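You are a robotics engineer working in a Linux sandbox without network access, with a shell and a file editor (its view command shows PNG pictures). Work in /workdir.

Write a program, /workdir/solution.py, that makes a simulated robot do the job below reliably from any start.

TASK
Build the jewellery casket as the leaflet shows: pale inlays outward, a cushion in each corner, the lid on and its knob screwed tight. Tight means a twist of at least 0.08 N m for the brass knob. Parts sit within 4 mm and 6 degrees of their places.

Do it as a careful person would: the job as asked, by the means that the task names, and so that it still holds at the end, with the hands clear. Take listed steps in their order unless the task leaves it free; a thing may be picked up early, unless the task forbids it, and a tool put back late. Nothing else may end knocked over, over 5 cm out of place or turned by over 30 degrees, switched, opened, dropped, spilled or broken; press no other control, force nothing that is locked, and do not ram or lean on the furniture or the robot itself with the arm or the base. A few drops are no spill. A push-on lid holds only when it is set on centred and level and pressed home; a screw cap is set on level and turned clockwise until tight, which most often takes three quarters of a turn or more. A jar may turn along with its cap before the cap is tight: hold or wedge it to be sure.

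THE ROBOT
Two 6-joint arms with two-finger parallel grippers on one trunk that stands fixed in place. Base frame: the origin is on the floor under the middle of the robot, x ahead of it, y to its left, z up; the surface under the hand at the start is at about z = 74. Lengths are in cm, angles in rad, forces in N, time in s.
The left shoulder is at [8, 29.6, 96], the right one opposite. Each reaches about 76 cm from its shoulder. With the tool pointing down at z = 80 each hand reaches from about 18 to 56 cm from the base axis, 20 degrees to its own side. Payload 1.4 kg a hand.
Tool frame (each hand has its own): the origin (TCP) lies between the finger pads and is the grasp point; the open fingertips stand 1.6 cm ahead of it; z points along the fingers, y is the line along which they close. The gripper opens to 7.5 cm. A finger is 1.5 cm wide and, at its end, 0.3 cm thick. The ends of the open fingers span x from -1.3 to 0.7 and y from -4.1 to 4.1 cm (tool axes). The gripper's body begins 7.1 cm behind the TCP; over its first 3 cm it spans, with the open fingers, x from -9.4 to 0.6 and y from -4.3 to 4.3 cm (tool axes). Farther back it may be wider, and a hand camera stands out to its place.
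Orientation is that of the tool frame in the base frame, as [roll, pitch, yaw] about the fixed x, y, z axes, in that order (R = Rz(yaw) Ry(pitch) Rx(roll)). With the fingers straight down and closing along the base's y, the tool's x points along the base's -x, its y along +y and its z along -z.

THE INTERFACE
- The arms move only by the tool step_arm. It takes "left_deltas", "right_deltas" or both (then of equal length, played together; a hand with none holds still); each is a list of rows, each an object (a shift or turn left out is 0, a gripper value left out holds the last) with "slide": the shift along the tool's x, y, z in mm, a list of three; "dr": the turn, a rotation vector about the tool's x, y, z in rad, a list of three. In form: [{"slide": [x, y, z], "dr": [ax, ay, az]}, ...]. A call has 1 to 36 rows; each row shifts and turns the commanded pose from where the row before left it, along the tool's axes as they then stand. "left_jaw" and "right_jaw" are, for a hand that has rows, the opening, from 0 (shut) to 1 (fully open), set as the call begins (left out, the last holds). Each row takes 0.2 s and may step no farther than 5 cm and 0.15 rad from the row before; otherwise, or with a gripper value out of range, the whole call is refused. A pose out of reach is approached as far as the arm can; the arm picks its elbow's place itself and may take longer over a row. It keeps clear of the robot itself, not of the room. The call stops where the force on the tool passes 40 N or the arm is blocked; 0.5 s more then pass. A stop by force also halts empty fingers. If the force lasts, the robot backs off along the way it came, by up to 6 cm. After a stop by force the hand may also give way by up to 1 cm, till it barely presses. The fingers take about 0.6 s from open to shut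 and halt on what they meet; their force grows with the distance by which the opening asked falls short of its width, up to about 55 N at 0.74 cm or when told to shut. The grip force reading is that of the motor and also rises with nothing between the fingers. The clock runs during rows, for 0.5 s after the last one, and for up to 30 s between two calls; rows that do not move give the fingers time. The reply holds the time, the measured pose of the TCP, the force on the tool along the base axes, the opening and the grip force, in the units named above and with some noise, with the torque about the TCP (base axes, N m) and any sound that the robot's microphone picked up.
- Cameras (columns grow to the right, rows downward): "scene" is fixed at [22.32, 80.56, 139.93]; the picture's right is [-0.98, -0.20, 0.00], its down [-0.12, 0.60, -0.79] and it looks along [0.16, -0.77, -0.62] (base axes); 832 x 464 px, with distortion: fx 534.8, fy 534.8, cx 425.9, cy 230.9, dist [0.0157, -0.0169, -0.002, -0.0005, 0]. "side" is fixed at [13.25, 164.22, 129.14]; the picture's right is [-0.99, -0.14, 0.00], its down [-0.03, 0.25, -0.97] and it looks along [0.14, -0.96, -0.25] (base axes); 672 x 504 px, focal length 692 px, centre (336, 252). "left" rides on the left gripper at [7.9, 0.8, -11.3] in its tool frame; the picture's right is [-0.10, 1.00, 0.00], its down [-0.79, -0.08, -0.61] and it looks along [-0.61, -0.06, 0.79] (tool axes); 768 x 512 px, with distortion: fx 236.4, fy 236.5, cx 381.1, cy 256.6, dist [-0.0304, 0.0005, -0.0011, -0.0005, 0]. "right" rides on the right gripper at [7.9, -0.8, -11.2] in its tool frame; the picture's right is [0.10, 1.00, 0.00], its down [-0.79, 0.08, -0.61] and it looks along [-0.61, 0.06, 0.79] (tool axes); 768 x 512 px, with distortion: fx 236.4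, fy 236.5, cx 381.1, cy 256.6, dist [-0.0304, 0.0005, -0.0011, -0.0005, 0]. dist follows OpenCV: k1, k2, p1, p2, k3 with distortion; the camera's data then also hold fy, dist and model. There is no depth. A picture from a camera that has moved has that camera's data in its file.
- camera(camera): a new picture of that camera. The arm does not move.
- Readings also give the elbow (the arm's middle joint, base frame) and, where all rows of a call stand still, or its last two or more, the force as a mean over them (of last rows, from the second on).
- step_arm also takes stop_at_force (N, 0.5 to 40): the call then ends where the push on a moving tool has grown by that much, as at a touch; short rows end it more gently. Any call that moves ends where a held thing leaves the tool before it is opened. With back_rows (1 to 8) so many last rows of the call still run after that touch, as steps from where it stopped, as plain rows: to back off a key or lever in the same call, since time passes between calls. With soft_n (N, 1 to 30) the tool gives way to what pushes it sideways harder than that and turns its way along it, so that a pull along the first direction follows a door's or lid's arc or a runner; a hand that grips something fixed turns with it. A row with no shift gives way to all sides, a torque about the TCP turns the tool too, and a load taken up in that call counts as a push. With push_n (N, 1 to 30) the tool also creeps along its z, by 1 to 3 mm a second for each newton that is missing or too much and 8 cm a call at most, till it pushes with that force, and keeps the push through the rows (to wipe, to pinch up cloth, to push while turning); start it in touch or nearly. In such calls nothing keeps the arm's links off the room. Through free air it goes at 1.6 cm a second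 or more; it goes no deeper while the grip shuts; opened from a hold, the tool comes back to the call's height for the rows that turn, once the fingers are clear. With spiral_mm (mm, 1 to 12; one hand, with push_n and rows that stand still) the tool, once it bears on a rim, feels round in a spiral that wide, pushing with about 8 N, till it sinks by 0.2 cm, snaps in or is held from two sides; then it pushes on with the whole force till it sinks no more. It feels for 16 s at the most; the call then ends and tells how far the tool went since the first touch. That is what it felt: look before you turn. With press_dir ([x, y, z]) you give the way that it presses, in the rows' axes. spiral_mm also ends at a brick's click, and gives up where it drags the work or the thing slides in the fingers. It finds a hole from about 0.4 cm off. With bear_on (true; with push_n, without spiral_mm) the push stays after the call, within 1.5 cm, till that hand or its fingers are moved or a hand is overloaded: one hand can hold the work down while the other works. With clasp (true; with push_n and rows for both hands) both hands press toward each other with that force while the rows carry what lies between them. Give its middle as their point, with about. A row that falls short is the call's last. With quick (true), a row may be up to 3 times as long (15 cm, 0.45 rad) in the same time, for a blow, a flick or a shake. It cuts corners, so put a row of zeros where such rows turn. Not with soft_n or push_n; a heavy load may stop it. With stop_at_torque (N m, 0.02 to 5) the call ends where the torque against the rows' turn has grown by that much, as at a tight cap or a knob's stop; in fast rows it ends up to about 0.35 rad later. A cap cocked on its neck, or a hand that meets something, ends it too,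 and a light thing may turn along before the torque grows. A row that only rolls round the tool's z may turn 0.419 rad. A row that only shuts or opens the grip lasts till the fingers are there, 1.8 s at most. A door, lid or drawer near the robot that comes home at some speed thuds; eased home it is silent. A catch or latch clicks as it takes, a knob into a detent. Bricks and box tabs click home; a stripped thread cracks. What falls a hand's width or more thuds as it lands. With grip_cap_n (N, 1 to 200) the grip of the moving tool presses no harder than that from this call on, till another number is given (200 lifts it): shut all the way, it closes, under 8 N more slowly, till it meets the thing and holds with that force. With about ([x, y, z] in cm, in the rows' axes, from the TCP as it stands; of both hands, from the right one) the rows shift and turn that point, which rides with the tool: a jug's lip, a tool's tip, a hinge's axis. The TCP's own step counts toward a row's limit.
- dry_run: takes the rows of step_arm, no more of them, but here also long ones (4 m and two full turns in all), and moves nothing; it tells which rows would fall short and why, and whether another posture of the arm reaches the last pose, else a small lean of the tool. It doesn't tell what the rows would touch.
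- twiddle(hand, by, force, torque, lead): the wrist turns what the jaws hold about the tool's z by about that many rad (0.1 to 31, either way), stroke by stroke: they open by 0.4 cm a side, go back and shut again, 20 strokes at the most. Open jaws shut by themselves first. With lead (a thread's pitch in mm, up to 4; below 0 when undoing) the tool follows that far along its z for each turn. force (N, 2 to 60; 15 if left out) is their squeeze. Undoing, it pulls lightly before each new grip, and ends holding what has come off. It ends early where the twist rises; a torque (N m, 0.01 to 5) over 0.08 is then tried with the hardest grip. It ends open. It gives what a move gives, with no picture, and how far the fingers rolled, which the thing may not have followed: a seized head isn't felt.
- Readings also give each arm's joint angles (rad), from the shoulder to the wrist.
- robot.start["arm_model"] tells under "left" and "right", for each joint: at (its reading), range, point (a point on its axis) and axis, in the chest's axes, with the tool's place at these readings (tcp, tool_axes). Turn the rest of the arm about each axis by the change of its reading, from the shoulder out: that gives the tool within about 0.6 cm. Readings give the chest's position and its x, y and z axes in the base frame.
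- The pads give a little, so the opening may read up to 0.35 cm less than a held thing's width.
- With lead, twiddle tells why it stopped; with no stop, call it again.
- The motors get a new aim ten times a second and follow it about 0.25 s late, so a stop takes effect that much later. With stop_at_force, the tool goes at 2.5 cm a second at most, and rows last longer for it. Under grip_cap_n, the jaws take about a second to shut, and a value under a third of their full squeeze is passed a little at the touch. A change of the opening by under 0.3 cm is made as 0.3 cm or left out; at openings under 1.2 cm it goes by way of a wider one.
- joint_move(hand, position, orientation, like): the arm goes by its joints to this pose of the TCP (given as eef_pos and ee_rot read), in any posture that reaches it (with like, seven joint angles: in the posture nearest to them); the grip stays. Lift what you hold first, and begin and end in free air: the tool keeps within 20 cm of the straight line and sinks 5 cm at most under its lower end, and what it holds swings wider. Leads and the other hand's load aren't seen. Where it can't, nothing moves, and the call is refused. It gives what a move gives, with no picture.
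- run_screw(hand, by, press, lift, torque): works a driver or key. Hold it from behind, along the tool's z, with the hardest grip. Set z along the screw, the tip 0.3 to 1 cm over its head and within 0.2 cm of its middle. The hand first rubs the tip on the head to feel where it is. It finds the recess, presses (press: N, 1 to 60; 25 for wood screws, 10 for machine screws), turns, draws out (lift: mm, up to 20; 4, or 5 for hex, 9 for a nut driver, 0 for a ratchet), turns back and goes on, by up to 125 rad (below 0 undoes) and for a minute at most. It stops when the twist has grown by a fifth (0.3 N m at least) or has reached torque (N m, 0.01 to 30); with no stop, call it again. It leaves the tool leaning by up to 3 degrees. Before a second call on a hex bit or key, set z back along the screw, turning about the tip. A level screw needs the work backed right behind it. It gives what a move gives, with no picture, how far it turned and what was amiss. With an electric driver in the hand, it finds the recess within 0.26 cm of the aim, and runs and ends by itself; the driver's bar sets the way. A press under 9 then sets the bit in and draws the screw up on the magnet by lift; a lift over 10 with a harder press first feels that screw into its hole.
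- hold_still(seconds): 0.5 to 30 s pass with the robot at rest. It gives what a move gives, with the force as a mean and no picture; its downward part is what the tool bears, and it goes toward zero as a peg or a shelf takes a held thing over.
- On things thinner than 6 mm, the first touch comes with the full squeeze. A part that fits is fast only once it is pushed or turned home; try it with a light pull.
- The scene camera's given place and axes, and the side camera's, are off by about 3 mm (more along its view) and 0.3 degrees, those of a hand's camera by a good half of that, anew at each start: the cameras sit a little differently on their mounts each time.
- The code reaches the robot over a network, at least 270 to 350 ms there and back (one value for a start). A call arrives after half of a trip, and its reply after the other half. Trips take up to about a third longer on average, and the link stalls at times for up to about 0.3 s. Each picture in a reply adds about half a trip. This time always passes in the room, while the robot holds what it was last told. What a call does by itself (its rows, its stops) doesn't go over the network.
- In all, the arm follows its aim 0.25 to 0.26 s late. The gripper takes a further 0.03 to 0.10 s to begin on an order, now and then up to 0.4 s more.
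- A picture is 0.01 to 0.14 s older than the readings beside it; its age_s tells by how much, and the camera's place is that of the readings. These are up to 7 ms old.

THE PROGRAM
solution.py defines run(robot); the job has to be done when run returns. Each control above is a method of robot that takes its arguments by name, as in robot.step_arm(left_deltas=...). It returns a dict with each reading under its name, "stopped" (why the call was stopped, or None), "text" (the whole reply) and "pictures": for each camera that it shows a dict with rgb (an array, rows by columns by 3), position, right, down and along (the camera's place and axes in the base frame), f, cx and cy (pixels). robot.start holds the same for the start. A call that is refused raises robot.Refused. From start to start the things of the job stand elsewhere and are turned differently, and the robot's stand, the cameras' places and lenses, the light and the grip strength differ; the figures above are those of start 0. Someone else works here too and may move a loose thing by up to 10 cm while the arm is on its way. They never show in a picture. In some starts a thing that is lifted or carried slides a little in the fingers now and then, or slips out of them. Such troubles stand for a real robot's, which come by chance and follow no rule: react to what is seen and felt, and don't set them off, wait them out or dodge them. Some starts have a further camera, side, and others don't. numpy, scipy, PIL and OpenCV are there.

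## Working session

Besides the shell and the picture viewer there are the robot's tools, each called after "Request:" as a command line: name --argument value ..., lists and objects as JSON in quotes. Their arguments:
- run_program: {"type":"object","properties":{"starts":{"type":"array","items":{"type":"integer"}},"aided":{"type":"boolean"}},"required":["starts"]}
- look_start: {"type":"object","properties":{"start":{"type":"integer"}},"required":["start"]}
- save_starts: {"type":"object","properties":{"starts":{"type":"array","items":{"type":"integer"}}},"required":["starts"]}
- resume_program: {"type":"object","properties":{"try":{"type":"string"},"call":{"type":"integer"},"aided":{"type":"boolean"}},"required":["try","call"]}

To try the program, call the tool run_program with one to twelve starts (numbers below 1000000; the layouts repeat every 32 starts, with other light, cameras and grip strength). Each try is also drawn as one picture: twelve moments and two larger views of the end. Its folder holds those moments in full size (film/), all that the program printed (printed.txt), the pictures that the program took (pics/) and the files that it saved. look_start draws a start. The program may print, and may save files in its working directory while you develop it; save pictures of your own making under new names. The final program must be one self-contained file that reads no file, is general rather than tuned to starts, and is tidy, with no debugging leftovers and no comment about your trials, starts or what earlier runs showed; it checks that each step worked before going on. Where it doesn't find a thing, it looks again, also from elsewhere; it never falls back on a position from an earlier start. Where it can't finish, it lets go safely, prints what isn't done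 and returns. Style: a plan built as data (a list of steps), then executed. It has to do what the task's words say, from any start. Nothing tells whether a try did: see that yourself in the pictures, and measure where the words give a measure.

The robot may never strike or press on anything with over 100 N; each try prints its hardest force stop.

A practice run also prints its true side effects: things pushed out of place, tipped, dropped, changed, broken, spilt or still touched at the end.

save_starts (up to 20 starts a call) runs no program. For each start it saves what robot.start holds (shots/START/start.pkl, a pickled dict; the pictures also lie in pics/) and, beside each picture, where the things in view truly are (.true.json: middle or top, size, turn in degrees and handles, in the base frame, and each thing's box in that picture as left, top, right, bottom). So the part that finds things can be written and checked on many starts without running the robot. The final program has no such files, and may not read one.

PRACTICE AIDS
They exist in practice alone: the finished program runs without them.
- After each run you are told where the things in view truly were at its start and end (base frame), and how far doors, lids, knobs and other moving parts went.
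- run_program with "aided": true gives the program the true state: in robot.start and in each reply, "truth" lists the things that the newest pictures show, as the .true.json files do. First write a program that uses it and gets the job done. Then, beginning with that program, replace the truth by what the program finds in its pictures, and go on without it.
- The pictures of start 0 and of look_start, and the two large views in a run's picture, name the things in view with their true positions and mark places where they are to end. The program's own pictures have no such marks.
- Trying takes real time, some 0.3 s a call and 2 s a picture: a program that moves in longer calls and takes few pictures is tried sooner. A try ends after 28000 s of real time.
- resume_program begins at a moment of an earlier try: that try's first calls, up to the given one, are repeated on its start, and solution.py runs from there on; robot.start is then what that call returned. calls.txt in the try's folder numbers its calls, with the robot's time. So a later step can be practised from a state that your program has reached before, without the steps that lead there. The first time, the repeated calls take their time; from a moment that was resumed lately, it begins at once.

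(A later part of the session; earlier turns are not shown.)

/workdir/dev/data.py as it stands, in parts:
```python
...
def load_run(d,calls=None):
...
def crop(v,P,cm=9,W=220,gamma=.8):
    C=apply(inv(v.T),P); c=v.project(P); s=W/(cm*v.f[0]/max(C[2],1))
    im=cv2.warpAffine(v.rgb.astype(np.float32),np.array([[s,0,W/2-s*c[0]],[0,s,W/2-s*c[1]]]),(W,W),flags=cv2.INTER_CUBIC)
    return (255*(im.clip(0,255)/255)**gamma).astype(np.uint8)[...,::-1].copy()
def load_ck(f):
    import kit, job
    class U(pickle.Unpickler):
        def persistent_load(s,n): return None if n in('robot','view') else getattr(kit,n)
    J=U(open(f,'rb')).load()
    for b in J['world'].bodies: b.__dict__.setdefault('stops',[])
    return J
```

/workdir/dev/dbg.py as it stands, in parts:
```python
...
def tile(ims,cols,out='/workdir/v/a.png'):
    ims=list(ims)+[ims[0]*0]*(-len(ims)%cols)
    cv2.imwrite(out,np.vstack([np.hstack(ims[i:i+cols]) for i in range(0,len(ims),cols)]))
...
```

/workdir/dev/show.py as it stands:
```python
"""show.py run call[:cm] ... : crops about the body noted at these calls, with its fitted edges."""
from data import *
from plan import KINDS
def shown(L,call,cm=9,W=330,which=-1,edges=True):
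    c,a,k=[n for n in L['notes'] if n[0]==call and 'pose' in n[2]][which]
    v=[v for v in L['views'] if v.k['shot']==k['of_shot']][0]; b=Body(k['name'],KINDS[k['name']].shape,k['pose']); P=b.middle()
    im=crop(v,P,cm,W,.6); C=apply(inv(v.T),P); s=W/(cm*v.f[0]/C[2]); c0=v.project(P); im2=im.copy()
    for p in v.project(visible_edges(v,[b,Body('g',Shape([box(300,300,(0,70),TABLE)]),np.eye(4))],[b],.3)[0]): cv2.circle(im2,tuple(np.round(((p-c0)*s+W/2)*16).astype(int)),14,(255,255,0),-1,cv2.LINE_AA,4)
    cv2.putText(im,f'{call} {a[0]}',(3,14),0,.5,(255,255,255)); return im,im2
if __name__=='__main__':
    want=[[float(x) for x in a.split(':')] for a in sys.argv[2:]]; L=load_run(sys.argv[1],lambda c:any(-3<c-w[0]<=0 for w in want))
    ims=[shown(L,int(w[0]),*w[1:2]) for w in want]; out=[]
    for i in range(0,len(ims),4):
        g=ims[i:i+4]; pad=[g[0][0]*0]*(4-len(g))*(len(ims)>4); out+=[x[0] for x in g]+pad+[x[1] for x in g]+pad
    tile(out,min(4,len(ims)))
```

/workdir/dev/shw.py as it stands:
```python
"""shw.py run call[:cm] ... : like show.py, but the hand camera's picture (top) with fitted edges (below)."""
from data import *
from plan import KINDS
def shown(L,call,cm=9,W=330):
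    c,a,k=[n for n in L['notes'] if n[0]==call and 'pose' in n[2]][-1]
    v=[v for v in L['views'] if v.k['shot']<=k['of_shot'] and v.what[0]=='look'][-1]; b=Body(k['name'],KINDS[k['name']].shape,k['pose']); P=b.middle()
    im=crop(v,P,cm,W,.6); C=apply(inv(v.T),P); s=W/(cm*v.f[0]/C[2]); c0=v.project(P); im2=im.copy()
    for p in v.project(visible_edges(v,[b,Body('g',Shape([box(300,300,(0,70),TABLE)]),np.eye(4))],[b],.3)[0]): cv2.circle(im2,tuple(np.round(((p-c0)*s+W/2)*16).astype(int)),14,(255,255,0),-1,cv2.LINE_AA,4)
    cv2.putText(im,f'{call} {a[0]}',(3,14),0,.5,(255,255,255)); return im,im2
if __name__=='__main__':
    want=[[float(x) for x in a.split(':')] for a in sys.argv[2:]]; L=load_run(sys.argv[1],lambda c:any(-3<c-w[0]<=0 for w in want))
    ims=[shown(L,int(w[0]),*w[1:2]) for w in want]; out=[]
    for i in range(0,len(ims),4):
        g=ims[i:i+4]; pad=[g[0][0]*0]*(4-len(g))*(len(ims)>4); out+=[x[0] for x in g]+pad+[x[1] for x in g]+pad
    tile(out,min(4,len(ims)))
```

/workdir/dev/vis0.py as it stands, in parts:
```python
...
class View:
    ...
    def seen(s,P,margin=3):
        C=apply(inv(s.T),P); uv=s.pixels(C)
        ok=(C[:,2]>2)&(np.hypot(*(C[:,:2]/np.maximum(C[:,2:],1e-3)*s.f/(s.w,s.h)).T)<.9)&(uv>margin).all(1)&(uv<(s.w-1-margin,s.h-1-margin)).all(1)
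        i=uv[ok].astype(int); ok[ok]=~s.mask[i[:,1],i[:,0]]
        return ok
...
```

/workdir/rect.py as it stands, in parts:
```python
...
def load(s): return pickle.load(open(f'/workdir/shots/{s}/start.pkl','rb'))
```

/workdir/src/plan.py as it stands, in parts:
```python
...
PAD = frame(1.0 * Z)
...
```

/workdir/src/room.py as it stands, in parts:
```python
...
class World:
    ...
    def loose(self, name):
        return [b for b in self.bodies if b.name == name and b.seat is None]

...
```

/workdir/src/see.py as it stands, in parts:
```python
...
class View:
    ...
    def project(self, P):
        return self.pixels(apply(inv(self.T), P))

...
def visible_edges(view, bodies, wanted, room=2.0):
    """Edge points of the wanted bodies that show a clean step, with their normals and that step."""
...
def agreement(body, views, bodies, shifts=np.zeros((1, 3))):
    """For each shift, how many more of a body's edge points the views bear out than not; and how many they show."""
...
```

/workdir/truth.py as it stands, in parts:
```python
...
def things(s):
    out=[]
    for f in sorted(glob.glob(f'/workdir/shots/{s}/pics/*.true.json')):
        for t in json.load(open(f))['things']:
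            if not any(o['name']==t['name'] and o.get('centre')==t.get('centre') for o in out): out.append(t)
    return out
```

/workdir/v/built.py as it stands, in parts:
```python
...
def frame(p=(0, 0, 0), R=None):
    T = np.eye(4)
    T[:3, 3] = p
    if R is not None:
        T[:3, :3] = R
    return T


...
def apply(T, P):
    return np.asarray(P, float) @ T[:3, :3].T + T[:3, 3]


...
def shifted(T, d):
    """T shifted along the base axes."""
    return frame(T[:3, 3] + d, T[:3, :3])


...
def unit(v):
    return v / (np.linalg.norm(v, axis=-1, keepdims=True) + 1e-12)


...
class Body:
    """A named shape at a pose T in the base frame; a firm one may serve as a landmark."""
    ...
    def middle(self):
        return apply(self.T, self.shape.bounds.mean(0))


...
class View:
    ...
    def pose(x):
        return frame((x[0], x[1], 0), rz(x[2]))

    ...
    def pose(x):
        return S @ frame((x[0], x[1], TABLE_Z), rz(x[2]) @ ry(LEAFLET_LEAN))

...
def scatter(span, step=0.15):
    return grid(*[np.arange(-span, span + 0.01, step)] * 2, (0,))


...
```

Request:
resume_program --try "039_start5016" --call 315

```text
start 5016: the program ran to its end; ended at 3069 s after 1689 calls; force stops 0; side effects: none; picture: runs/040_start5016/film.png
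truly, at the start (base frame, cm): corner post middle [24.7, -0.4, 78.2], turned -163.0 degrees; corner post middle [18.0, -0.1, 77.1], turned -57.0 degrees; corner post middle [25.9, -12.9, 78.2], turned 175.0 degrees; corner post middle [28.8, 24.4, 78.2], turned -178.0 degrees; long side panel middle [48.4, 34.5, 77.6], turned -90.0 degrees; long side panel middle [44.1, 34.5, 77.6], turned -90.0 degrees; short end panel middle [39.8, 34.5, 77.6], turned -90.0 degrees; short end panel middle [35.5, 34.5, 77.6], turned -90.0 degrees; long divider middle [31.2, 34.5, 76.8], turned -90.0 degrees; cross divider middle [26.9, 34.5, 76.8], turned -90.0 degrees; cross divider middle [22.6, 34.5, 76.8], turned -90.0 degrees; red velvet cushion middle [21.0, -26.3, 76.5], turned 148.0 degrees; red velvet cushion middle [28.9, -29.4, 75.4], turned -115.0 degrees; red velvet cushion middle [19.6, 5.0, 76.5], turned 91.0 degrees; red velvet cushion middle [18.5, -6.3, 76.2], turned -155.0 degrees; casket lid middle [43.7, -15.0, 77.5], turned -90.0 degrees
truly, at the end (base frame, cm): corner post middle [47.4, 1.7, 78.6], turned -92.0 degrees; corner post middle [26.8, -16.7, 76.0], turned -152.0 degrees; corner post middle [36.2, 2.0, 78.6], turned 177.0 degrees; corner post middle [47.8, 17.6, 78.6], turned -2.0 degrees; long side panel middle [50.9, 34.2, 77.6], turned -91.0 degrees; long side panel middle [46.6, 34.2, 77.6], turned -91.0 degrees; short end panel middle [42.3, 34.3, 77.6], turned -91.0 degrees; short end panel middle [38.0, 34.4, 77.6], turned -91.0 degrees; long divider middle [33.7, 34.5, 76.8], turned -91.0 degrees; cross divider middle [29.4, 34.6, 76.8], turned -91.0 degrees; cross divider middle [25.1, 34.7, 76.8], turned -91.0 degrees; red velvet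 cushion middle [22.2, -26.0, 76.5], turned 146.0 degrees; red velvet cushion middle [28.9, -29.4, 75.4], turned -115.0 degrees; red velvet cushion middle [21.5, 5.3, 76.5], turned 90.0 degrees; red velvet cushion middle [19.0, -6.1, 75.9], turned -153.0 degrees; casket lid middle [45.1, -15.2, 77.5], turned -91.0 degrees
Stopped, since the fingers did not close on the post. Not done: fit post, fit long panel, fit short panel, fit long divider, fit cross divider, fit cushion, fit lid, fit knob, tighten knob, fit lid with knob, push_back mat
```

```bash
cd /workdir; grep "TROUBLE\|\] move\|TEXT\|inspect\|held\|jaw 0\|nudged\|sunk\|\] left\|landed\|pressed" runs/040_start5016/notes.txt | cut -c1-170 | head -60; grep TROUBLE runs/040_start5016/notes.txt | cut -c1-90 | tail -32
```

```text
[315] move right [18.54 -0.71 77.12] [37.02 17.37 75.45] True -24.0 tool [  0.    15.   178.82]
[322] inspect post True 0.089 [-1. -1.  0.] 87 [-0.13 -0.39 -0.    0.   -0.01  1.87]
[325] inspect post True 0.153 [-1. -1. -0.] 69 [ 0.15  0.13 -0.01  0.01  0.   -0.87]
[328] TEXT ["right hand out of reach, approached as far as the arm can: row 1 (row 1: the arm would meet the robot's body; short by 0.7 cm and 0.035 rad)"]
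[328] TROUBLE the right arm was stopped: out of reach
[331] move right [18.55 -0.73 77.12] [37.02 17.37 75.45] True -24.0 tool [  0.    15.   178.82]
[336] inspect post True 0.096 [-1. -1.  0.] 81 [-0.13 -0.01 -0.01 -0.02 -0.02 -0.38]
[339] inspect post True 0.063 [-1. -1.  0.] 68 [ 0.36 -0.01  0.   -0.03 -0.02 -0.94]
[341] nudged 0.9 hover 1.374
[343] jaw 0 200 -> 1.68 49.8
[349] held 0.057 [ 0.45  0.    1.1  -0.04  0.06 -0.02]
[354] held 0.042 [ 0.14 -0.15 -0.07  0.06  0.09 -0.01]
[357] held 0.069 [ 0.   -0.09 -0.09  0.03  0.01 -0.01]
[371] nudged 2.9 ^ ^ 1.7 0.9 1.0 1.1 ^ 1.2 ^ 3.1 1.8 1.3 1.4 0.2 hover 16.5
[373] landed wish [-0.03  0.02 -0.07] seen [-0.89 -0.03 -0.17  0.34  0.81 -0.06] read [-0.68  0.39 -1.37]
[383] nudged ^ 2.2 1.2 0.7 3.0 0.7 0.9 1.1 1.4 0.3 hover 13.426
[385] landed wish [-0.01  0.06  0.  ] seen [-0.37 -0.03 -0.73  0.25  0.75 -0.02] read [-0.47  0.04 -1.64]
[397] nudged ^ 1.3 1.6 1.6 1.3 0.6 1.5 2.3 1.4 1.0 1.0 0.6 hover 7.711
[399] landed wish [ 0.18 -0.05 -0.16] seen [-2.4   1.4   0.05  0.39  1.01  0.03] read [-2.47  1.08 -0.92]
[408] nudged ^ 0.7 ^ 2.7 1.8 1.0 2.0 ^ 0.5 hover 3.439
[410] landed wish [ 0.18 -0.05 -0.16] seen [ 0.79  1.04 -0.52  0.27  0.52  0.08] read [ 0.44  0.18 -0.97]
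[416] nudged ^ 1.1 ^ 2.6 1.7 0.3 hover 10.256
[418] landed wish [ 0.18 -0.05 -0.16] seen [ 0.43  0.15 -0.51 -0.06  0.75  0.1 ] read [ 0.71 -0.17 -0.83]
[421] nudged ^ 1.1 0.2 hover 3.571
[423] landed wish [ 0.12 -0.13  0.05] seen [ 1.2  -0.29 -0.18 -0.34  0.4   0.11] read [ 1.27 -0.41 -0.79]
[427] held 0.038 [-0.3  -0.15 -0.06  0.04 -0.11 -0.02]
[441] nudged 1.1 1.0 1.9 1.8 0.6 2.1 0.6 4.0 2.2 1.1 1.0 1.7 1.1 1.7 0.6 hover 13.355
[443] landed wish [ 0.07 -0.13  0.35] seen [ 0.74 -0.56 -0.84 -0.45  0.82  0.14] read [ 1.56 -0.53 -0.53]
[457] nudged ^ 2.6 2.4 0.6 4.4 0.8 3.6 2.5 1.5 0.7 0.8 1.3 1.0 0.1 hover 6.915
[459] landed wish [-0.03  0.02 -0.07] seen [-2.58  0.86 -0.12 -0.48  1.6   0.23] read [-2.26  0.4   0.17]
[469] nudged ^ ^ 4.7 2.2 3.0 3.5 3.0 1.2 0.5 0.5 hover 19.911
[471] landed wish [-0.03  0.02 -0.07] seen [ 2.07 -1.06 -0.03 -1.06  0.84  0.27] read [ 2.57 -0.72  0.07]
[481] nudged ^ 1.6 1.3 2.2 0.7 1.0 1.3 2.5 1.3 0.4 hover 10.136
[483] landed wish [-0.03  0.02 -0.07] seen [-2.61  1.01 -0.15 -0.94  1.73  0.35] read [-1.85  0.76  0.43]
[495] nudged ^ 3.9 1.7 2.1 1.6 1.4 1.4 1.7 2.1 0.7 1.2 0.4 hover 16.953
[497] landed wish [-0.03  0.02 -0.07] seen [-3.16  0.7  -0.19 -1.28  1.86  0.39] read [-2.3   0.8   0.25]
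[512] nudged ^ 0.9 2.0 2.0 2.8 2.3 1.0 1.3 4.3 2.8 2.1 1.0 4.1 3.4 0.4 hover 10.903
[514] landed wish [-0.03  0.02 -0.07] seen [ 0.55 -0.84 -0.71 -1.93  1.15 -0.31] read [ 1.05 -1.15 -0.1 ]
[518] held -0.036 [-0.12  0.05 -0.09 -0.02 -0.07  0.01]
[526] nudged ^ 4.3 1.6 1.8 1.5 1.7 1.5 1.5 0.5 hover 7.127
[528] landed wish [-0.1   0.27 -0.08] seen [ 2.98 -1.52  2.09 -0.55 -0.36 -0.25] read [ 3.52 -1.59  3.14]
[536] nudged ^ ^ 2.3 0.7 2.0 5.3 2.5 0.2 hover 14.885
[538] landed wish [-0.1   0.27 -0.08] seen [ 0.13  0.42 -0.66 -0.28  0.33 -0.33] read [-0.1   0.07 -0.77]
[553] nudged ^ 1.1 3.5 5.1 1.3 1.5 2.2 1.1 0.5 4.2 1.3 0.7 0.6 4.8 0.2 hover 9.052
[555] landed wish [-0.13 -0.36  0.44] seen [ 2.69 -1.18 -0.18 -0.91 -0.04 -0.41] read [ 2.43 -1.54 -0.19]
[559] nudged ^ ^ 4.3 0.2 hover 3.545
[561] landed wish [-0.13 -0.36  0.44] seen [ 4.71 -2.01  3.93 -1.28 -0.64 -0.52] read [ 4.42 -2.19  3.65]
[564] sunk 15 12.367 [ 6.05 -2.57 12.37 -1.65 -1.16  0.01]
[568] held 0.002 [-0.29 -0.1  -0.08  0.07 -0.19  0.02]
[578] nudged 2.0 4.0 2.7 3.6 2.9 0.9 1.3 0.5 0.8 0.6 0.4 hover 3.169
[580] landed wish [-0.13 -0.36  0.44] seen [-0.3  -0.03 -0.79 -0.41  0.83 -0.05] read [-0.72  0.17 -1.08]
[597] nudged ^ ^ 2.7 1.0 3.4 3.3 1.4 1.3 2.1 1.6 2.9 1.5 2.8 0.9 1.7 5.6 hover 17.851
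[599] landed wish [-0.13 -0.68  0.44] seen [-2.84  0.72 -0.36 -0.6   1.64 -0.07] read [-3.49  0.28 -0.83]
[603] held -0.048 [-0.14  0.08 -0.06 -0.01 -0.14  0.03]
[609] nudged ^ 1.1 3.6 1.0 0.8 1.9 0.3 hover 9.702
[611] landed wish [-0.13 -0.68  0.44] seen [-0.36 -0.26 -0.88 -0.59  0.67 -0.29] read [-0.24 -0.11 -1.53]
[624] nudged ^ 1.7 0.7 2.4 1.9 3.7 1.0 0.7 0.5 0.7 1.1 0.9 0.4 hover 4.545
[626] landed wish [-0.22  0.92 -0.1 ] seen [ 1.16  0.01 -0.78 -0.88  0.21 -0.73] read [ 0.9  -0.22 -0.97]
[627] TROUBLE (again) the post does not go in
[633] held 0.004 [-0.21 -0.02 -0.03  0.01 -0.16  0.01]
[328] TROUBLE the right arm was stopped: out of reach
[627] TROUBLE (again) the post does not go in
[977] TROUBLE the post does not go in
[1012] TROUBLE the post is not where it was seen
[1049] TROUBLE the post lies otherwise than it seemed
[1058] TROUBLE the post lies otherwise than it seemed
[1068] TROUBLE the post lies otherwise than it seemed
[1117] TROUBLE the post has its grooves elsewhere than it seemed
[1428] TROUBLE (again) the post does not go in
[1832] TROUBLE the post does not go in
[1880] TROUBLE the fingers did not close on the post
[1893] TROUBLE the fingers did not close on the post
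[1907] TROUBLE the fingers did not close on the post
[1920] TROUBLE the fingers did not close on the post
[1933] TROUBLE the fingers did not close on the post
[1947] TROUBLE the fingers did not close on the post
[1961] TROUBLE the fingers did not close on the post
[1974] TROUBLE the fingers did not close on the post
[1987] TROUBLE the fingers did not close on the post
[2000] TROUBLE the fingers did not close on the post
```

```bash
cd /workdir && grep -v "look \|scene" runs/040_start5016/notes.txt | awk -F'[][]' '$2>=322 && $2<=373' | cut -c1-170;  grep -v "look \|scene" runs/039_start5016/notes.txt | awk -F'[][]' '$2>=468 && $2<=497' | cut -c1-170; cd dev; cat calls.py | cut -c1-250
```

```text
[322] inspect post True 0.089 [-1. -1.  0.] 87 [-0.13 -0.39 -0.    0.   -0.01  1.87]
[324] follow right 2 q err [-11.   7. -10.   9.  -5. -18.]
[325] inspect post True 0.153 [-1. -1. -0.] 69 [ 0.15  0.13 -0.01  0.01  0.   -0.87]
[327] follow right 4 q err [ -9.   8. -13.  12.  -8. -16.]
[328] TEXT ["right hand out of reach, approached as far as the arm can: row 1 (row 1: the arm would meet the robot's body; short by 0.7 cm and 0.035 rad)"]
[328] TROUBLE the right arm was stopped: out of reach
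[330] follow right 7 q err [-3.  8.  6.  7.  7. -0.]
[331] rebase [-0.79  1.15  0.28 -0.56 -0.92 -0.96]
[331] CHECKPOINT post
[331] choose post 0 0 [[18.29]]
[331] move right [18.55 -0.73 77.12] [37.02 17.37 75.45] True -24.0 tool [  0.    15.   178.82]
[332] rebase [-0.33 -0.06  0.09  0.08 -0.14 -0.2 ]
[333] jaw 4.138 200 -> 4.09 0.2
[335] follow right 3 q err [-5. -8. 17. -6.  4. -1.]
[336] inspect post True 0.096 [-1. -1.  0.] 81 [-0.13 -0.01 -0.01 -0.02 -0.02 -0.38]
[338] follow right 3 q err [ 0. -0. -3.  4.  2. -2.]
[339] inspect post True 0.063 [-1. -1.  0.] 68 [ 0.36 -0.01  0.   -0.03 -0.02 -0.94]
[341] follow right 4 q err [ 2. -4.  1.  2.  1.  4.]
[341] nudged 0.9 hover 1.374
[343] jaw 0 200 -> 1.68 49.8
[345] follow right 3 q err [ 1.  8. -3. -6.  0. -2.]
[347] follow right 11 q err [ -2.   9. -10.   2.   1.  -3.]
[349] held 0.057 [ 0.45  0.    1.1  -0.04  0.06 -0.02]
[352] follow right 33 q err [ 1.  4.  8.  0.  6. -5.]
[354] held 0.042 [ 0.14 -0.15 -0.07  0.06  0.09 -0.01]
[354] insert post lean 0.0 q [ 1.17  1.11  0.5   1.39 -0.21 -1.87]
[355] follow right 2 q err [ -1.  10. -29.  13.   7.   0.]
[357] held 0.069 [ 0.   -0.09 -0.09  0.03  0.01 -0.01]
[371] nudged 2.9 ^ ^ 1.7 0.9 1.0 1.1 ^ 1.2 ^ 3.1 1.8 1.3 1.4 0.2 hover 16.5
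[373] landed wish [-0.03  0.02 -0.07] seen [-0.89 -0.03 -0.17  0.34  0.81 -0.06] read [-0.68  0.39 -1.37]
[468] held 0.322 [ 0.5   0.34  2.08 -0.2  -0.2   0.15]
[471] follow right 33 q err [ -6.  -6.  15.  -6.   5. -10.]
[473] held 0.098 [ 0.7   0.05  0.18  0.   -0.01 -0.01]
[473] insert post lean 0.0 q [ 1.18  1.07  0.55  1.36 -0.24 -1.87]
[474] follow right 3 q err [-6.  2. -5. -5.  5. -4.]
[476] held 0.103 [ 0.13  0.16  0.03 -0.05 -0.24  0.03]
[483] nudged 3.4 1.0 ^ 1.4 0.8 0.7 2.1 0.3 hover 4.606
[485] landed wish [-0.03  0.02 -0.07] seen [-0.92  0.79 -3.21  1.8   0.35 -0.15] read [-0.69  0.06 -3.55]
[487] follow right 5 q err [ -1. -25.   2.  15.  -5.  -2.]
[487] sink -0.45 0.828 [ 5.1 13.3  3.1]
[488] pushed 0.703
[488] sunk 0 8.267 [-1.01 -1.24  8.27 -0.45 -0.14  0.07]
[489] follow right 5 q err [ -4.  -3.  21. -18.  -2.  -1.]
[490] follow right 2 q err [-2. -3.  1. -4. -8.  4.]
[492] held 0.105 [ 0.15  0.09 -0.   -0.04 -0.12  0.02]
"""calls.py run a b: the raw calls"""
from data import *
L=pickle.load(open(f'/workdir/runs/{sys.argv[1]}/log.pkl','rb')); a,b=int(sys.argv[2]),int(sys.argv[3])
off=min([c for c,_,_ in L['notes']]); off=off if off>5 else 0
for i,(n,k,r) in enumerate(L['log'],1+off):
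    if a<=i<=b:
        s='left' if 'left_deltas' in k or k.get('camera')=='left' or k.get('hand')=='left' else 'right'
        rows=k.get(s+'_deltas',[])
        print(i,n,s,len(rows),{x:(round(y,2) if isinstance(y,float) else y) for x,y in k.items() if 'deltas' not in x and x not in('like','position','orientation')},'sum',np.sum([q['slide'] for q in rows],0).round(1) if rows else '','pos',r.get(s+'_e
```

```bash
cd /workdir/dev && python shw.py 040_start5016 349:10 357:10 427:10 633:10 && cp ../v/a.png ../v/b.png && python shw.py 039_start5016 468:10 473:10 476:10 492:10; cd ..; grep "TROUBLE\|\] move\|TEXT\|inspect\|held\|jaw 0\|sunk\|\] left\|pressed\|insert\|grooves" runs/040_start5016/notes.txt | awk -F'[][]' '$2>=960 && $2<=1200 || $2>1820 && $2<1900' | cut -c1-150
```

```text
[977] TROUBLE the post does not go in
[984] held 0.058 [-0.  0. -0. -0.  0.  0.]
[1008] left post -0.341 [ 0.23  0.6  -0.   -0.    0.   -0.37]
[1008] move right [ 26.   -13.85  78.22] [37.02 17.37 75.45] True 0.0 tool [  0.    20.   178.82]
[1012] inspect post False -0.223 [-1. -1. -0.] 59 [1.5 4.5 0.  0.  0.  0. ]
[1012] TROUBLE the post is not where it was seen
[1042] move right [ 25.11 -11.37  76.02] [ 33.85 -23.28  75.99] False 0.0 tool [  0.    -5.   118.82]
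[1049] inspect post True 0.363 [-0.17 -0.   -0.  ] 62 [ 46.2  -44.45  -4.35 118.79 125.95  -2.06]
[1049] TROUBLE the post lies otherwise than it seemed
[1050] move right [ 25.22 -11.56  76.12] [ 33.96 -17.87  75.99] False 0.0 tool [ 0.    5.   58.82]
[1055] inspect post True 0.429 [-0.5 -0.   0. ] 113 [-0.18  0.22  0.51 -0.61 -0.44  0.06]
[1058] inspect post True 0.374 [-0.02 -0.95 -0.  ] 71 [ -0.64   0.98   0.26  71.16 -56.4   -0.95]
[1058] TROUBLE the post lies otherwise than it seemed
[1060] move right [ 25.11 -11.48  76.18] [ 33.96 -17.87  75.99] False 0.0 tool [ 0.    5.   58.82]
[1065] inspect post True 0.363 [-0. -1. -0.] 67 [ 0.46 -0.09  1.1   0.9  -0.21 -0.12]
[1068] inspect post True 0.313 [-1.   -0.03 -0.  ] 73 [ -2.02   0.96   1.08 -69.66  56.18   3.83]
[1068] TROUBLE the post lies otherwise than it seemed
[1070] move right [ 24.95 -11.4   76.5 ] [ 33.96 -17.87  75.99] False 0.0 tool [ 0.    5.   58.82]
[1075] inspect post True 0.366 [-1.   -0.01 -0.  ] 88 [ 0.41 -0.53  1.22 -0.56  1.61  0.23]
[1078] inspect post True 0.393 [-1.   -0.02 -0.  ] 111 [-1.12  0.55 -0.46  0.02  0.05 -0.37]
[1083] jaw 0 200 -> 1.69 49.9
[1089] held 0.241 [ 0.5   0.11  0.21 -0.02 -0.05 -0.08]
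[1093] held 0.084 [-0.29 -0.01 -0.11 -0.    0.07  0.02]
[1117] left post 0.168 [ 0.08 -0.03  0.01 -0.01  0.   -0.22]
[1117] grooves [-0.08 -0.52 -0.  ] 90.0
[1117] TROUBLE the post has its grooves elsewhere than it seemed
[1118] move right [ 32.34 -20.54  75.99] [37.02 17.37 75.45] True 0.0 tool [  0.    45.   178.82]
[1122] inspect post True 0.375 [-0.4  -0.65 -0.  ] 71 [ 2.5   2.48 -0.23 -0.15  0.    0.02]
[1125] inspect post True 0.405 [-1.   -0.84  0.  ] 70 [ 0.76  1.55 -0.06  0.05 -0.06 -0.08]
[1129] jaw 0 200 -> 1.72 50.0
[1134] held 0.382 [-0.5   0.07 -0.22 -0.03  0.03 -0.08]
[1139] held 0.253 [ 0.85 -0.01  0.31 -0.   -0.12  0.  ]
[1139] insert post lean 0.0 q [ 1.29  1.03  0.91  0.9  -0.7  -1.84]
[1143] held 0.238 [ 0.1  -0.   -0.01  0.    0.05  0.02]
[1832] TROUBLE the post does not go in
[1840] held 0.307 [ 0.12  0.08  0.03 -0.01 -0.03  0.  ]
[1865] left post -0.269 [ 0.12  0.01  0.   -0.    0.   -0.04]
[1865] move left [ 25.99 -13.91  78.23] [37.02 17.37 75.45] True 0.0 tool [  0.     0.   -91.18]
[1873] inspect post True -0.269 [-0.7  -0.84 -0.  ] 56 [ 3.  -4.5  0.   0.   0.   0. ]
[1875] inspect post True -0.259 [-0.74 -0.85 -0.  ] 53 [ 3.  -4.5  0.   0.   0.   0. ]
[1879] jaw 0 200 -> 0.0 38.7
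[1880] TROUBLE the fingers did not close on the post
[1882] move left [ 25.99 -13.91  78.23] [37.02 17.37 75.45] True 0.0 tool [  0.     0.   -91.18]
[1886] inspect post True -0.282 [-0.84 -0.89 -0.  ] 54 [ 3.  -4.5  0.   0.   0.   0. ]
[1888] inspect post True -0.269 [-0.81 -0.9  -0.  ] 55 [ 1.5 -3.   0.   0.   0.   0. ]
[1892] jaw 0 200 -> 0.0 38.7
[1893] TROUBLE the fingers did not close on the post
[1895] move left [ 25.99 -13.91  78.23] [37.02 17.37 75.45] True 0.0 tool [  0.     0.   -91.18]
[1899] inspect post True -0.267 [-0.65 -0.79 -0.  ] 52 [ 3.  -4.5  0.   0.   0.   0. ]
```

View /workdir/v/b.png

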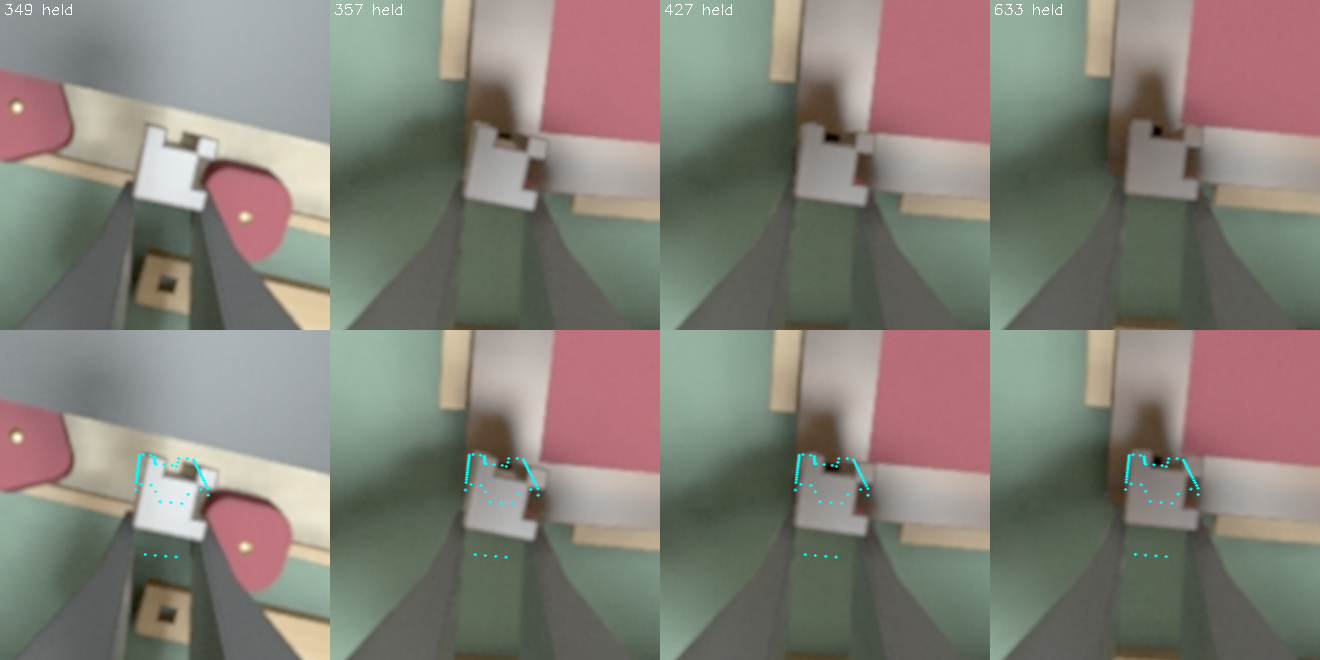

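```bash
cd /workdir/dev && python shw.py 040_start5016 1134:12 1143:12 1840:12 1865:14; cd ..; grep "landed\|nudged\|sunk" runs/040_start5016/notes.txt | awk -F'[][]' '$2>=1140 && $2<=1500' | cut -c1-135 | sed 's/wish//; s/  */ /g' | head -44
```

```text
[1145] nudged 1.9 0.7 0.3 hover 8.602
[1147] landed [-0.03 0.02 -0.07] seen [-0.8 -0.02 -0.58 -0.16 0.56 0.04] read [-0.44 0.41 -1.09]
[1154] nudged ^ ^ ^ ^ 1.6 1.2 0.1 hover 7.325
[1156] landed [0.1 0.09 0.04] seen [-0.27 0.39 -0.65 -0.5 0.49 0.08] read [-0.37 0.31 -1.24]
[1163] nudged ^ 1.2 ^ 2.4 0.5 0.5 0.4 hover 7.543
[1165] landed [ 0.12 -0.13 0.05] seen [ 0.31 0.12 -0.68 -1.1 0.85 0.08] read [-0.06 0.2 -1.54]
[1178] nudged ^ 1.2 1.0 0.5 0.5 0.6 0.9 0.8 0.8 0.7 0.7 0.8 0.6 hover 6.793
[1180] landed [ 0.02 -0.4 -0.33] seen [-0.42 -0.27 -0.69 -1.88 1.12 0.04] read [-0.16 -0.11 -1.53]
[1189] nudged ^ 2.2 0.9 0.9 1.8 0.8 0.8 0.5 0.5 hover 5.41
[1191] landed [ 0.26 -0.32 -0.28] seen [-0.05 -0.67 -0.72 -2.59 1.02 0.01] read [-0.06 -0.44 -1.59]
[1203] nudged ^ 2.4 0.9 0.9 0.9 0.7 1.0 0.7 0.9 0.6 0.9 0.5 hover 5.35
[1205] landed [ 0.43 0.08 -0.36] seen [ 0.11 0.26 -0.79 -3.06 1.37 0.11] read [ 0.32 0.85 -1.6 ]
[1220] nudged 1.2 0.7 0.8 0.6 1.4 3.0 2.2 2.1 0.9 0.7 0.3 hover 8.952
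[1222] landed [ 0.65 -0.16 -0.02] seen [ 0.75 -1.04 -0.49 -0.86 1.19 -0.02] read [ 0.55 -0.21 -1.68]
[1230] nudged ^ ^ ^ 3.6 0.8 0.6 1.3 0.5 hover 8.049
[1232] landed [ 0.57 -0.08 -0.17] seen [ 0.76 0.01 -0.55 -0.98 1.42 0.1 ] read [ 0.22 0.46 -1.81]
[1242] nudged ^ 1.9 1.5 1.3 1.6 0.7 0.9 0.7 0.7 0.4 hover 5.563
[1244] landed [-0.15 0.94 0.04] seen [-0.45 1.25 -0.56 -1.67 2.07 0.21] read [-0.75 1.8 -2.01]
[1252] nudged ^ ^ 3.7 1.4 0.7 1.2 0.8 0.1 hover 9.37
[1254] landed [ 0.2 0.69 -0.4 ] seen [ 0.63 0.63 -0.59 -2.5 2.11 0.18] read [ 0.33 1.4 -2.08]
[1261] nudged ^ ^ 3.8 1.2 0.8 2.3 0.4 hover 6.581
[1263] landed [-0.02 -0.49 -0.2 ] seen [-0.27 -0.47 -0.61 -4.6 2.45 0.05] read [-0.58 0.04 -2.06]
[1269] nudged ^ 2.2 0.8 1.5 1.3 0.1 hover 10.015
[1271] landed [-0.26 0.67 -0.11] seen [-0.68 0.07 -0.74 -5.37 3.16 0.1 ] read [-1.08 0.93 -2.47]
[1291] nudged 2.4 1.0 1.3 1.0 1.6 1.4 1.2 0.7 1.1 1.1 1.0 0.7 1.2 1.1 1.3 0.4 hover 7.299
[1293] landed [-0. 0.85 -0.79] seen [-0.46 1.25 -0.49 -0.18 1.36 0.34] read [-0.65 1.48 -1.12]
[1310] nudged ^ 4.4 1.0 1.3 0.9 0.6 4.7 2.5 1.6 2.1 1.9 1.1 1.3 0.7 1.8 1.6 hover 7.825
[1312] landed [ 0.52 -0.42 -0.37] seen [ 0.84 0.88 -0.58 -0.99 1.33 0.36] read [ 0.25 0.44 -1.02]
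[1326] nudged ^ 2.1 2.5 0.6 0.6 0.7 0.7 0.5 0.9 1.9 1.5 1.2 0.6 0.6 hover 7.632
[1328] landed [ 0.52 -0.42 -0.37] seen [ 0.28 -0.61 -0.48 -1.99 1.57 0.21] read [-0.03 -0.49 -1.87]
[1345] nudged ^ 4.0 3.3 2.5 1.9 2.1 1.4 0.8 1.8 1.4 2.1 2.1 2.3 0.9 0.9 0.7 hover 6.186
[1347] landed [-0.34 -1.37 0.4 ] seen [-0.98 -1.38 -0.33 -3.03 2.18 0.12] read [-1.3 -1.16 -1.62]
[1364] nudged ^ 4.0 ^ 1.7 2.1 1.4 1.7 1.4 1.6 1.1 0.7 0.6 0.8 0.9 1.0 1.0 hover 11.196
[1366] landed [-1.29 -0.15 0.76] seen [-1.95 -0.65 -0.11 -4.1 2.83 0.19] read [-2.02 0.32 -1.37]
[1383] nudged ^ ^ 6.9 4.6 5.2 4.3 2.2 2.0 2.0 1.7 2.4 1.8 2.2 1.2 2.3 0.7 hover 4.978
[1385] landed [ 1.04 -0.1 -0.41] seen [-0.23 -0.8 -0.54 -5.14 2.81 0.2 ] read [-0.39 -0.22 -1.96]
[1406] nudged ^ 4.6 1.6 1.0 1.3 2.7 2.5 1.8 1.2 1.4 1.7 1.6 1.6 1.6 1.5 1.7 hover 6.075
[1408] landed [ 1.04 -0.1 -0.41] seen [ 0.61 -0.66 -0.37 -0.29 0.61 -0.1 ] read [ 0.79 0.46 -1.71]
[1425] nudged ^ 4.0 2.2 1.8 1.7 1.7 1.2 1.2 1.2 1.2 1.0 1.0 1.2 1.2 1.2 1.2 hover 3.19
[1427] landed [-0.03 0.66 -0.07] seen [ 0.47 1.52 -0.87 -0.21 0.84 0.12] read [-0.31 1.18 -1.65]
[1454] nudged 4.3 1.5 0.8 1.2 1.0 1.0 1.3 2.1 0.9 2.0 2.4 2.9 2.5 0.9 1.1 1.2 hover 4.761
[1456] landed [-0.03 0.02 -0.07] seen [-2.02 0.1 -0.09 0.62 1.49 0.34] read [-1.85 0.5 -0.88]
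[1473] nudged ^ 5.3 2.0 2.1 2.6 1.7 1.1 1.0 1.6 1.0 1.4 1.1 2.0 2.4 3.0 2.1 hover 6.175
[1475] landed [-0.03 0.02 -0.07] seen [-3.2 0.09 0.02 -0.12 2.19 0.35] read [-3.43 0.05 -1.55]
```

View /workdir/v/a.png

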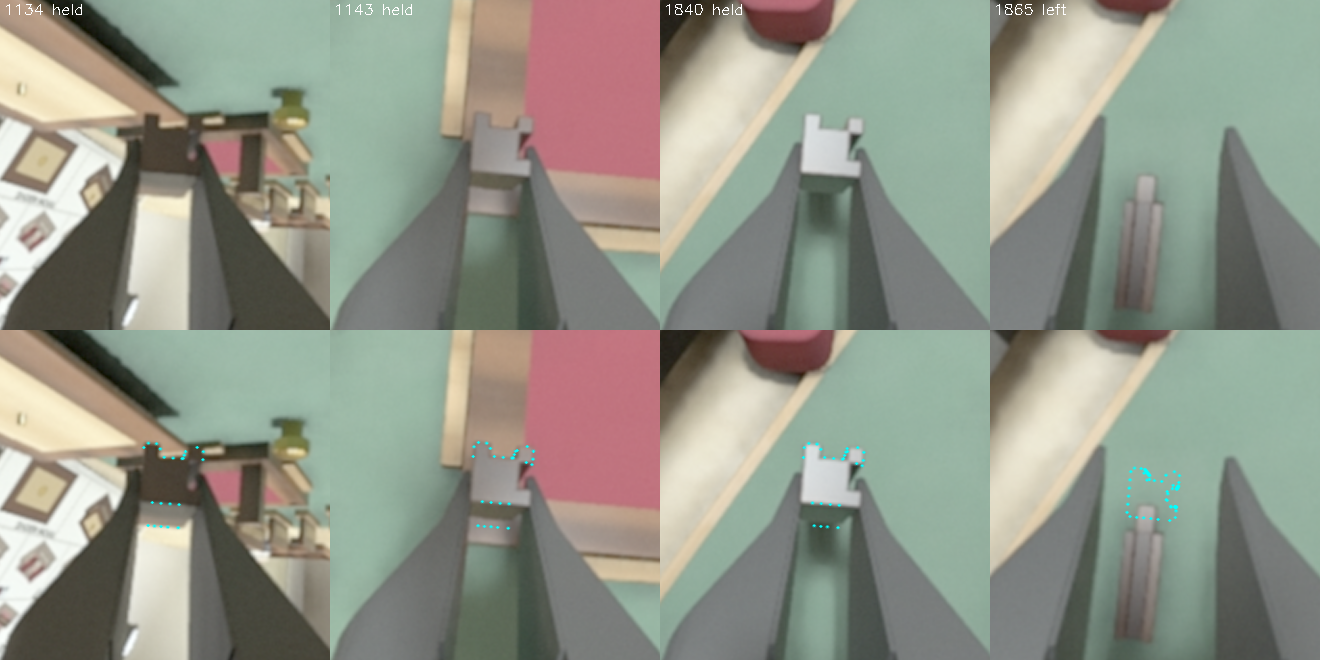

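```bash
cd /workdir/dev && cat > tl.py <<'E'
from data import *
from work import *
run=sys.argv[1]; d=f'/workdir/runs/{run}'
N=pickle.load(open(d+'/log.pkl','rb'))['notes']; cks=sorted(int(f[-8:-4]) for f in glob.glob(d+'/ck*.pkl')); ims=[]; ims2=[]
for c,k in [(c,k) for c,a,k in N if a[0]=='held' and c in map(int,sys.argv[2:])]:
    ck=max(x for x in cks if x<=c); V=load_run(run,lambda x:c-2<=x<=c)['views'][-2:]
    J=load_ck(f'{d}/ck{ck:04d}.pkl'); W=J['world']; b=W.loose('post')[0]; b.T=T0=k['pose']
    tool=V[0].T@inv(J['hands'][V[0].what[1]=='right'].mount); pad=tool@PAD; res=[]
    for a in np.arange(-20,20.1,2):
        b.T=pad@frame(R=ry(a*DEG))@inv(pad)@T0; sh=scatter(0.6,0.1)[:,[0,2,1]]@tool[:3,:3].T
        s0,n0=agreement(b,V[:1],W.bodies,sh); s1,n1=agreement(b,V[1:],W.bodies,sh); i=(s0+s1).argmax()
        res.append((a,s0[i],s1[i],n0,n1,*(sh[i]@tool[:3,:3]*10)[[0,2]],*((shifted(b.T,sh[i])-T0)[:3,3]*10)))
    res=np.array(res); print(c,'now',agreement(Body('post',POST,T0),V[:1],[x for x in W.bodies if x is not b]+[])[1]); print(res[np.argsort(-res[:,1]-res[:,2])[:3]].round(1)); print('  at 0',res[10].round(1))
    b.T=T0; P=b.middle(); im=crop(V[1],P,14,330,.7); C=apply(inv(V[1].T),P); s=330/(14*V[1].f[0]/C[2]); c0=V[1].project(P); ims.append(im.copy())
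    for p in V[1].project(visible_edges(V[1],W.bodies,[b],.3)[0]): cv2.circle(im,tuple(np.round(((p-c0)*s+165)*16).astype(int)),14,(255,255,0),-1,cv2.LINE_AA,4)
    ims2.append(im)
tile(ims+ims2,len(ims))
E
python tl.py 040_start5016 1134 1139 1143 1840
```

```text
1134 now 1
[[ 0.   8.2 24.7 15.  45.   2.  -2.  -1.5 -2.4  0. ]
 [ 2.   8.2 24.6 15.  45.   2.  -3.  -1.9 -3.2 -1. ]
 [-2.   8.1 23.3 16.  45.   1.  -0.  -0.3 -0.5  1. ]]
  at 0 [ 0.   8.2 24.7 15.  45.   2.  -2.  -1.5 -2.4  0. ]
1139 now 0
[[ 2.   7.7 19.2 14.  39.   1.   1.   3.1 -0.   0.2]
 [ 4.   5.5 19.6 10.  37.  -0.  -0.   3.5 -0.   0.4]
 [ 0.   5.4 19.  13.  40.   2.  -1.   0.7 -0.   2.1]]
  at 0 [ 0.   5.4 19.  13.  40.   2.  -1.   0.7 -0.   2.1]
1143 now 3
[[ 4.   7.2 20.5 13.  40.  -1.   2.   4.1 -0.1 -1.7]
 [ 2.   7.4 19.8 14.  39.  -0.   1.   2.4 -0.  -0.5]
 [ 6.   5.3 20.4 13.  40.   1.  -1.   5.2 -0.1  2.2]]
  at 0 [ 0.   4.4 17.6 14.  39.   2.  -1.   0.7 -0.   2.1]
1840 now 0
[[20.  19.1  6.1 59.  20.   3.  -1.  -8.9 15.9  7.2]
 [18.  18.5  6.3 45.  20.   3.  -0.  -8.5 15.1  5.7]
 [ 8.  11.7 10.9 24.  21.   2.  -0.  -4.1  7.3  2.4]]
  at 0 [ 0.   7.3 12.1 21.  22.  -0.  -0.  -0.   0.   0. ]
```

View /workdir/v/a.png

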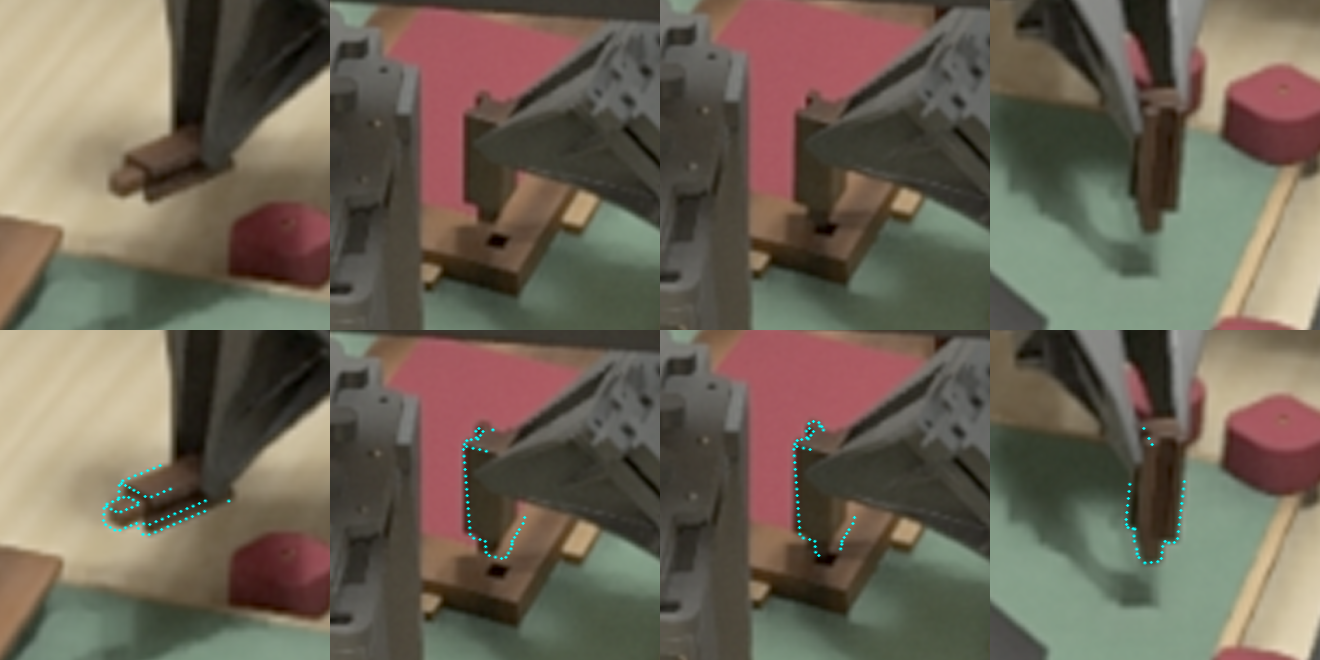

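```bash
cd /workdir/dev && python - <<'E'
from data import *
for s in range(32):
    P=[(t['name'][:6],np.round(t['centre'],1).tolist(),t['yaw']) for t in things(s) if t['centre'][0]<20.6 and 'post' in t['name']]
    if P: print(s,P)
E
cat > st.py <<'E'
from data import *
from work import *
rows=[]
for d in sorted(glob.glob('/workdir/runs/03[3-9]_*')):
    if not os.path.exists(d+'/log.pkl'): continue
    N=pickle.load(open(d+'/log.pkl','rb'))['notes']; cur=None
    for c,a,k in N:
        if a[0]=='look': cam=k['T']
        if a[0]=='insert': cur=[a[1],0]
        if a[0]=='landed' and cur and a[1:2]==('wish',) if isinstance(a[1] if len(a)>1 else 0,str) else False:
            cur[1]+=1; seen=a[4]; pose=k['pose']; c0=cam
        if a[0]=='sunk' and cur and cur[0]=='post' and a[2]<8:
            y=pose[:3,:3].T@c0[:3,0]; swap=abs(y[0])>abs(y[1]); ray=pose[:3,:3].T@unit(apply(pose,5*Z)-c0[:3,3])
            off=a[3][:2]
            rows.append((cur[1],*(seen[:2][::-1] if swap else seen[:2]),np.degrees(np.arccos(-ray[2])))); cur=None
R=np.array(rows); print(len(R),'pecks',np.bincount(R[:,0].astype(int)))
print('across pads',np.percentile(abs(R[:,1]),[50,75,90,97]).round(2),'closing',np.percentile(abs(R[:,2]),[50,75,90,97]).round(2))
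print(R[R[:,0]>=6].round(1))
for lo,hi in (0,15),(15,30),(30,45),(45,200): m=(R[:,3]>=lo)&(R[:,3]<hi); print(lo,m.sum(),R[m,0].mean().round(1) if m.any() else '')
E
python st.py
```

```text
24 [('corner', [18.0, -0.1, 77.1], -57.0)]
78 pecks [ 0 47 23  3  1  2  1  1]
across pads [0.33 0.5  0.74 1.02] closing [0.33 0.52 0.71 0.91]
[[ 7.  -2.1 -0.6 83.2]
 [ 6.  -1.   0.4 60.8]]
0 1 2.0
15 9 1.6
30 24 1.4
45 44 1.8
```

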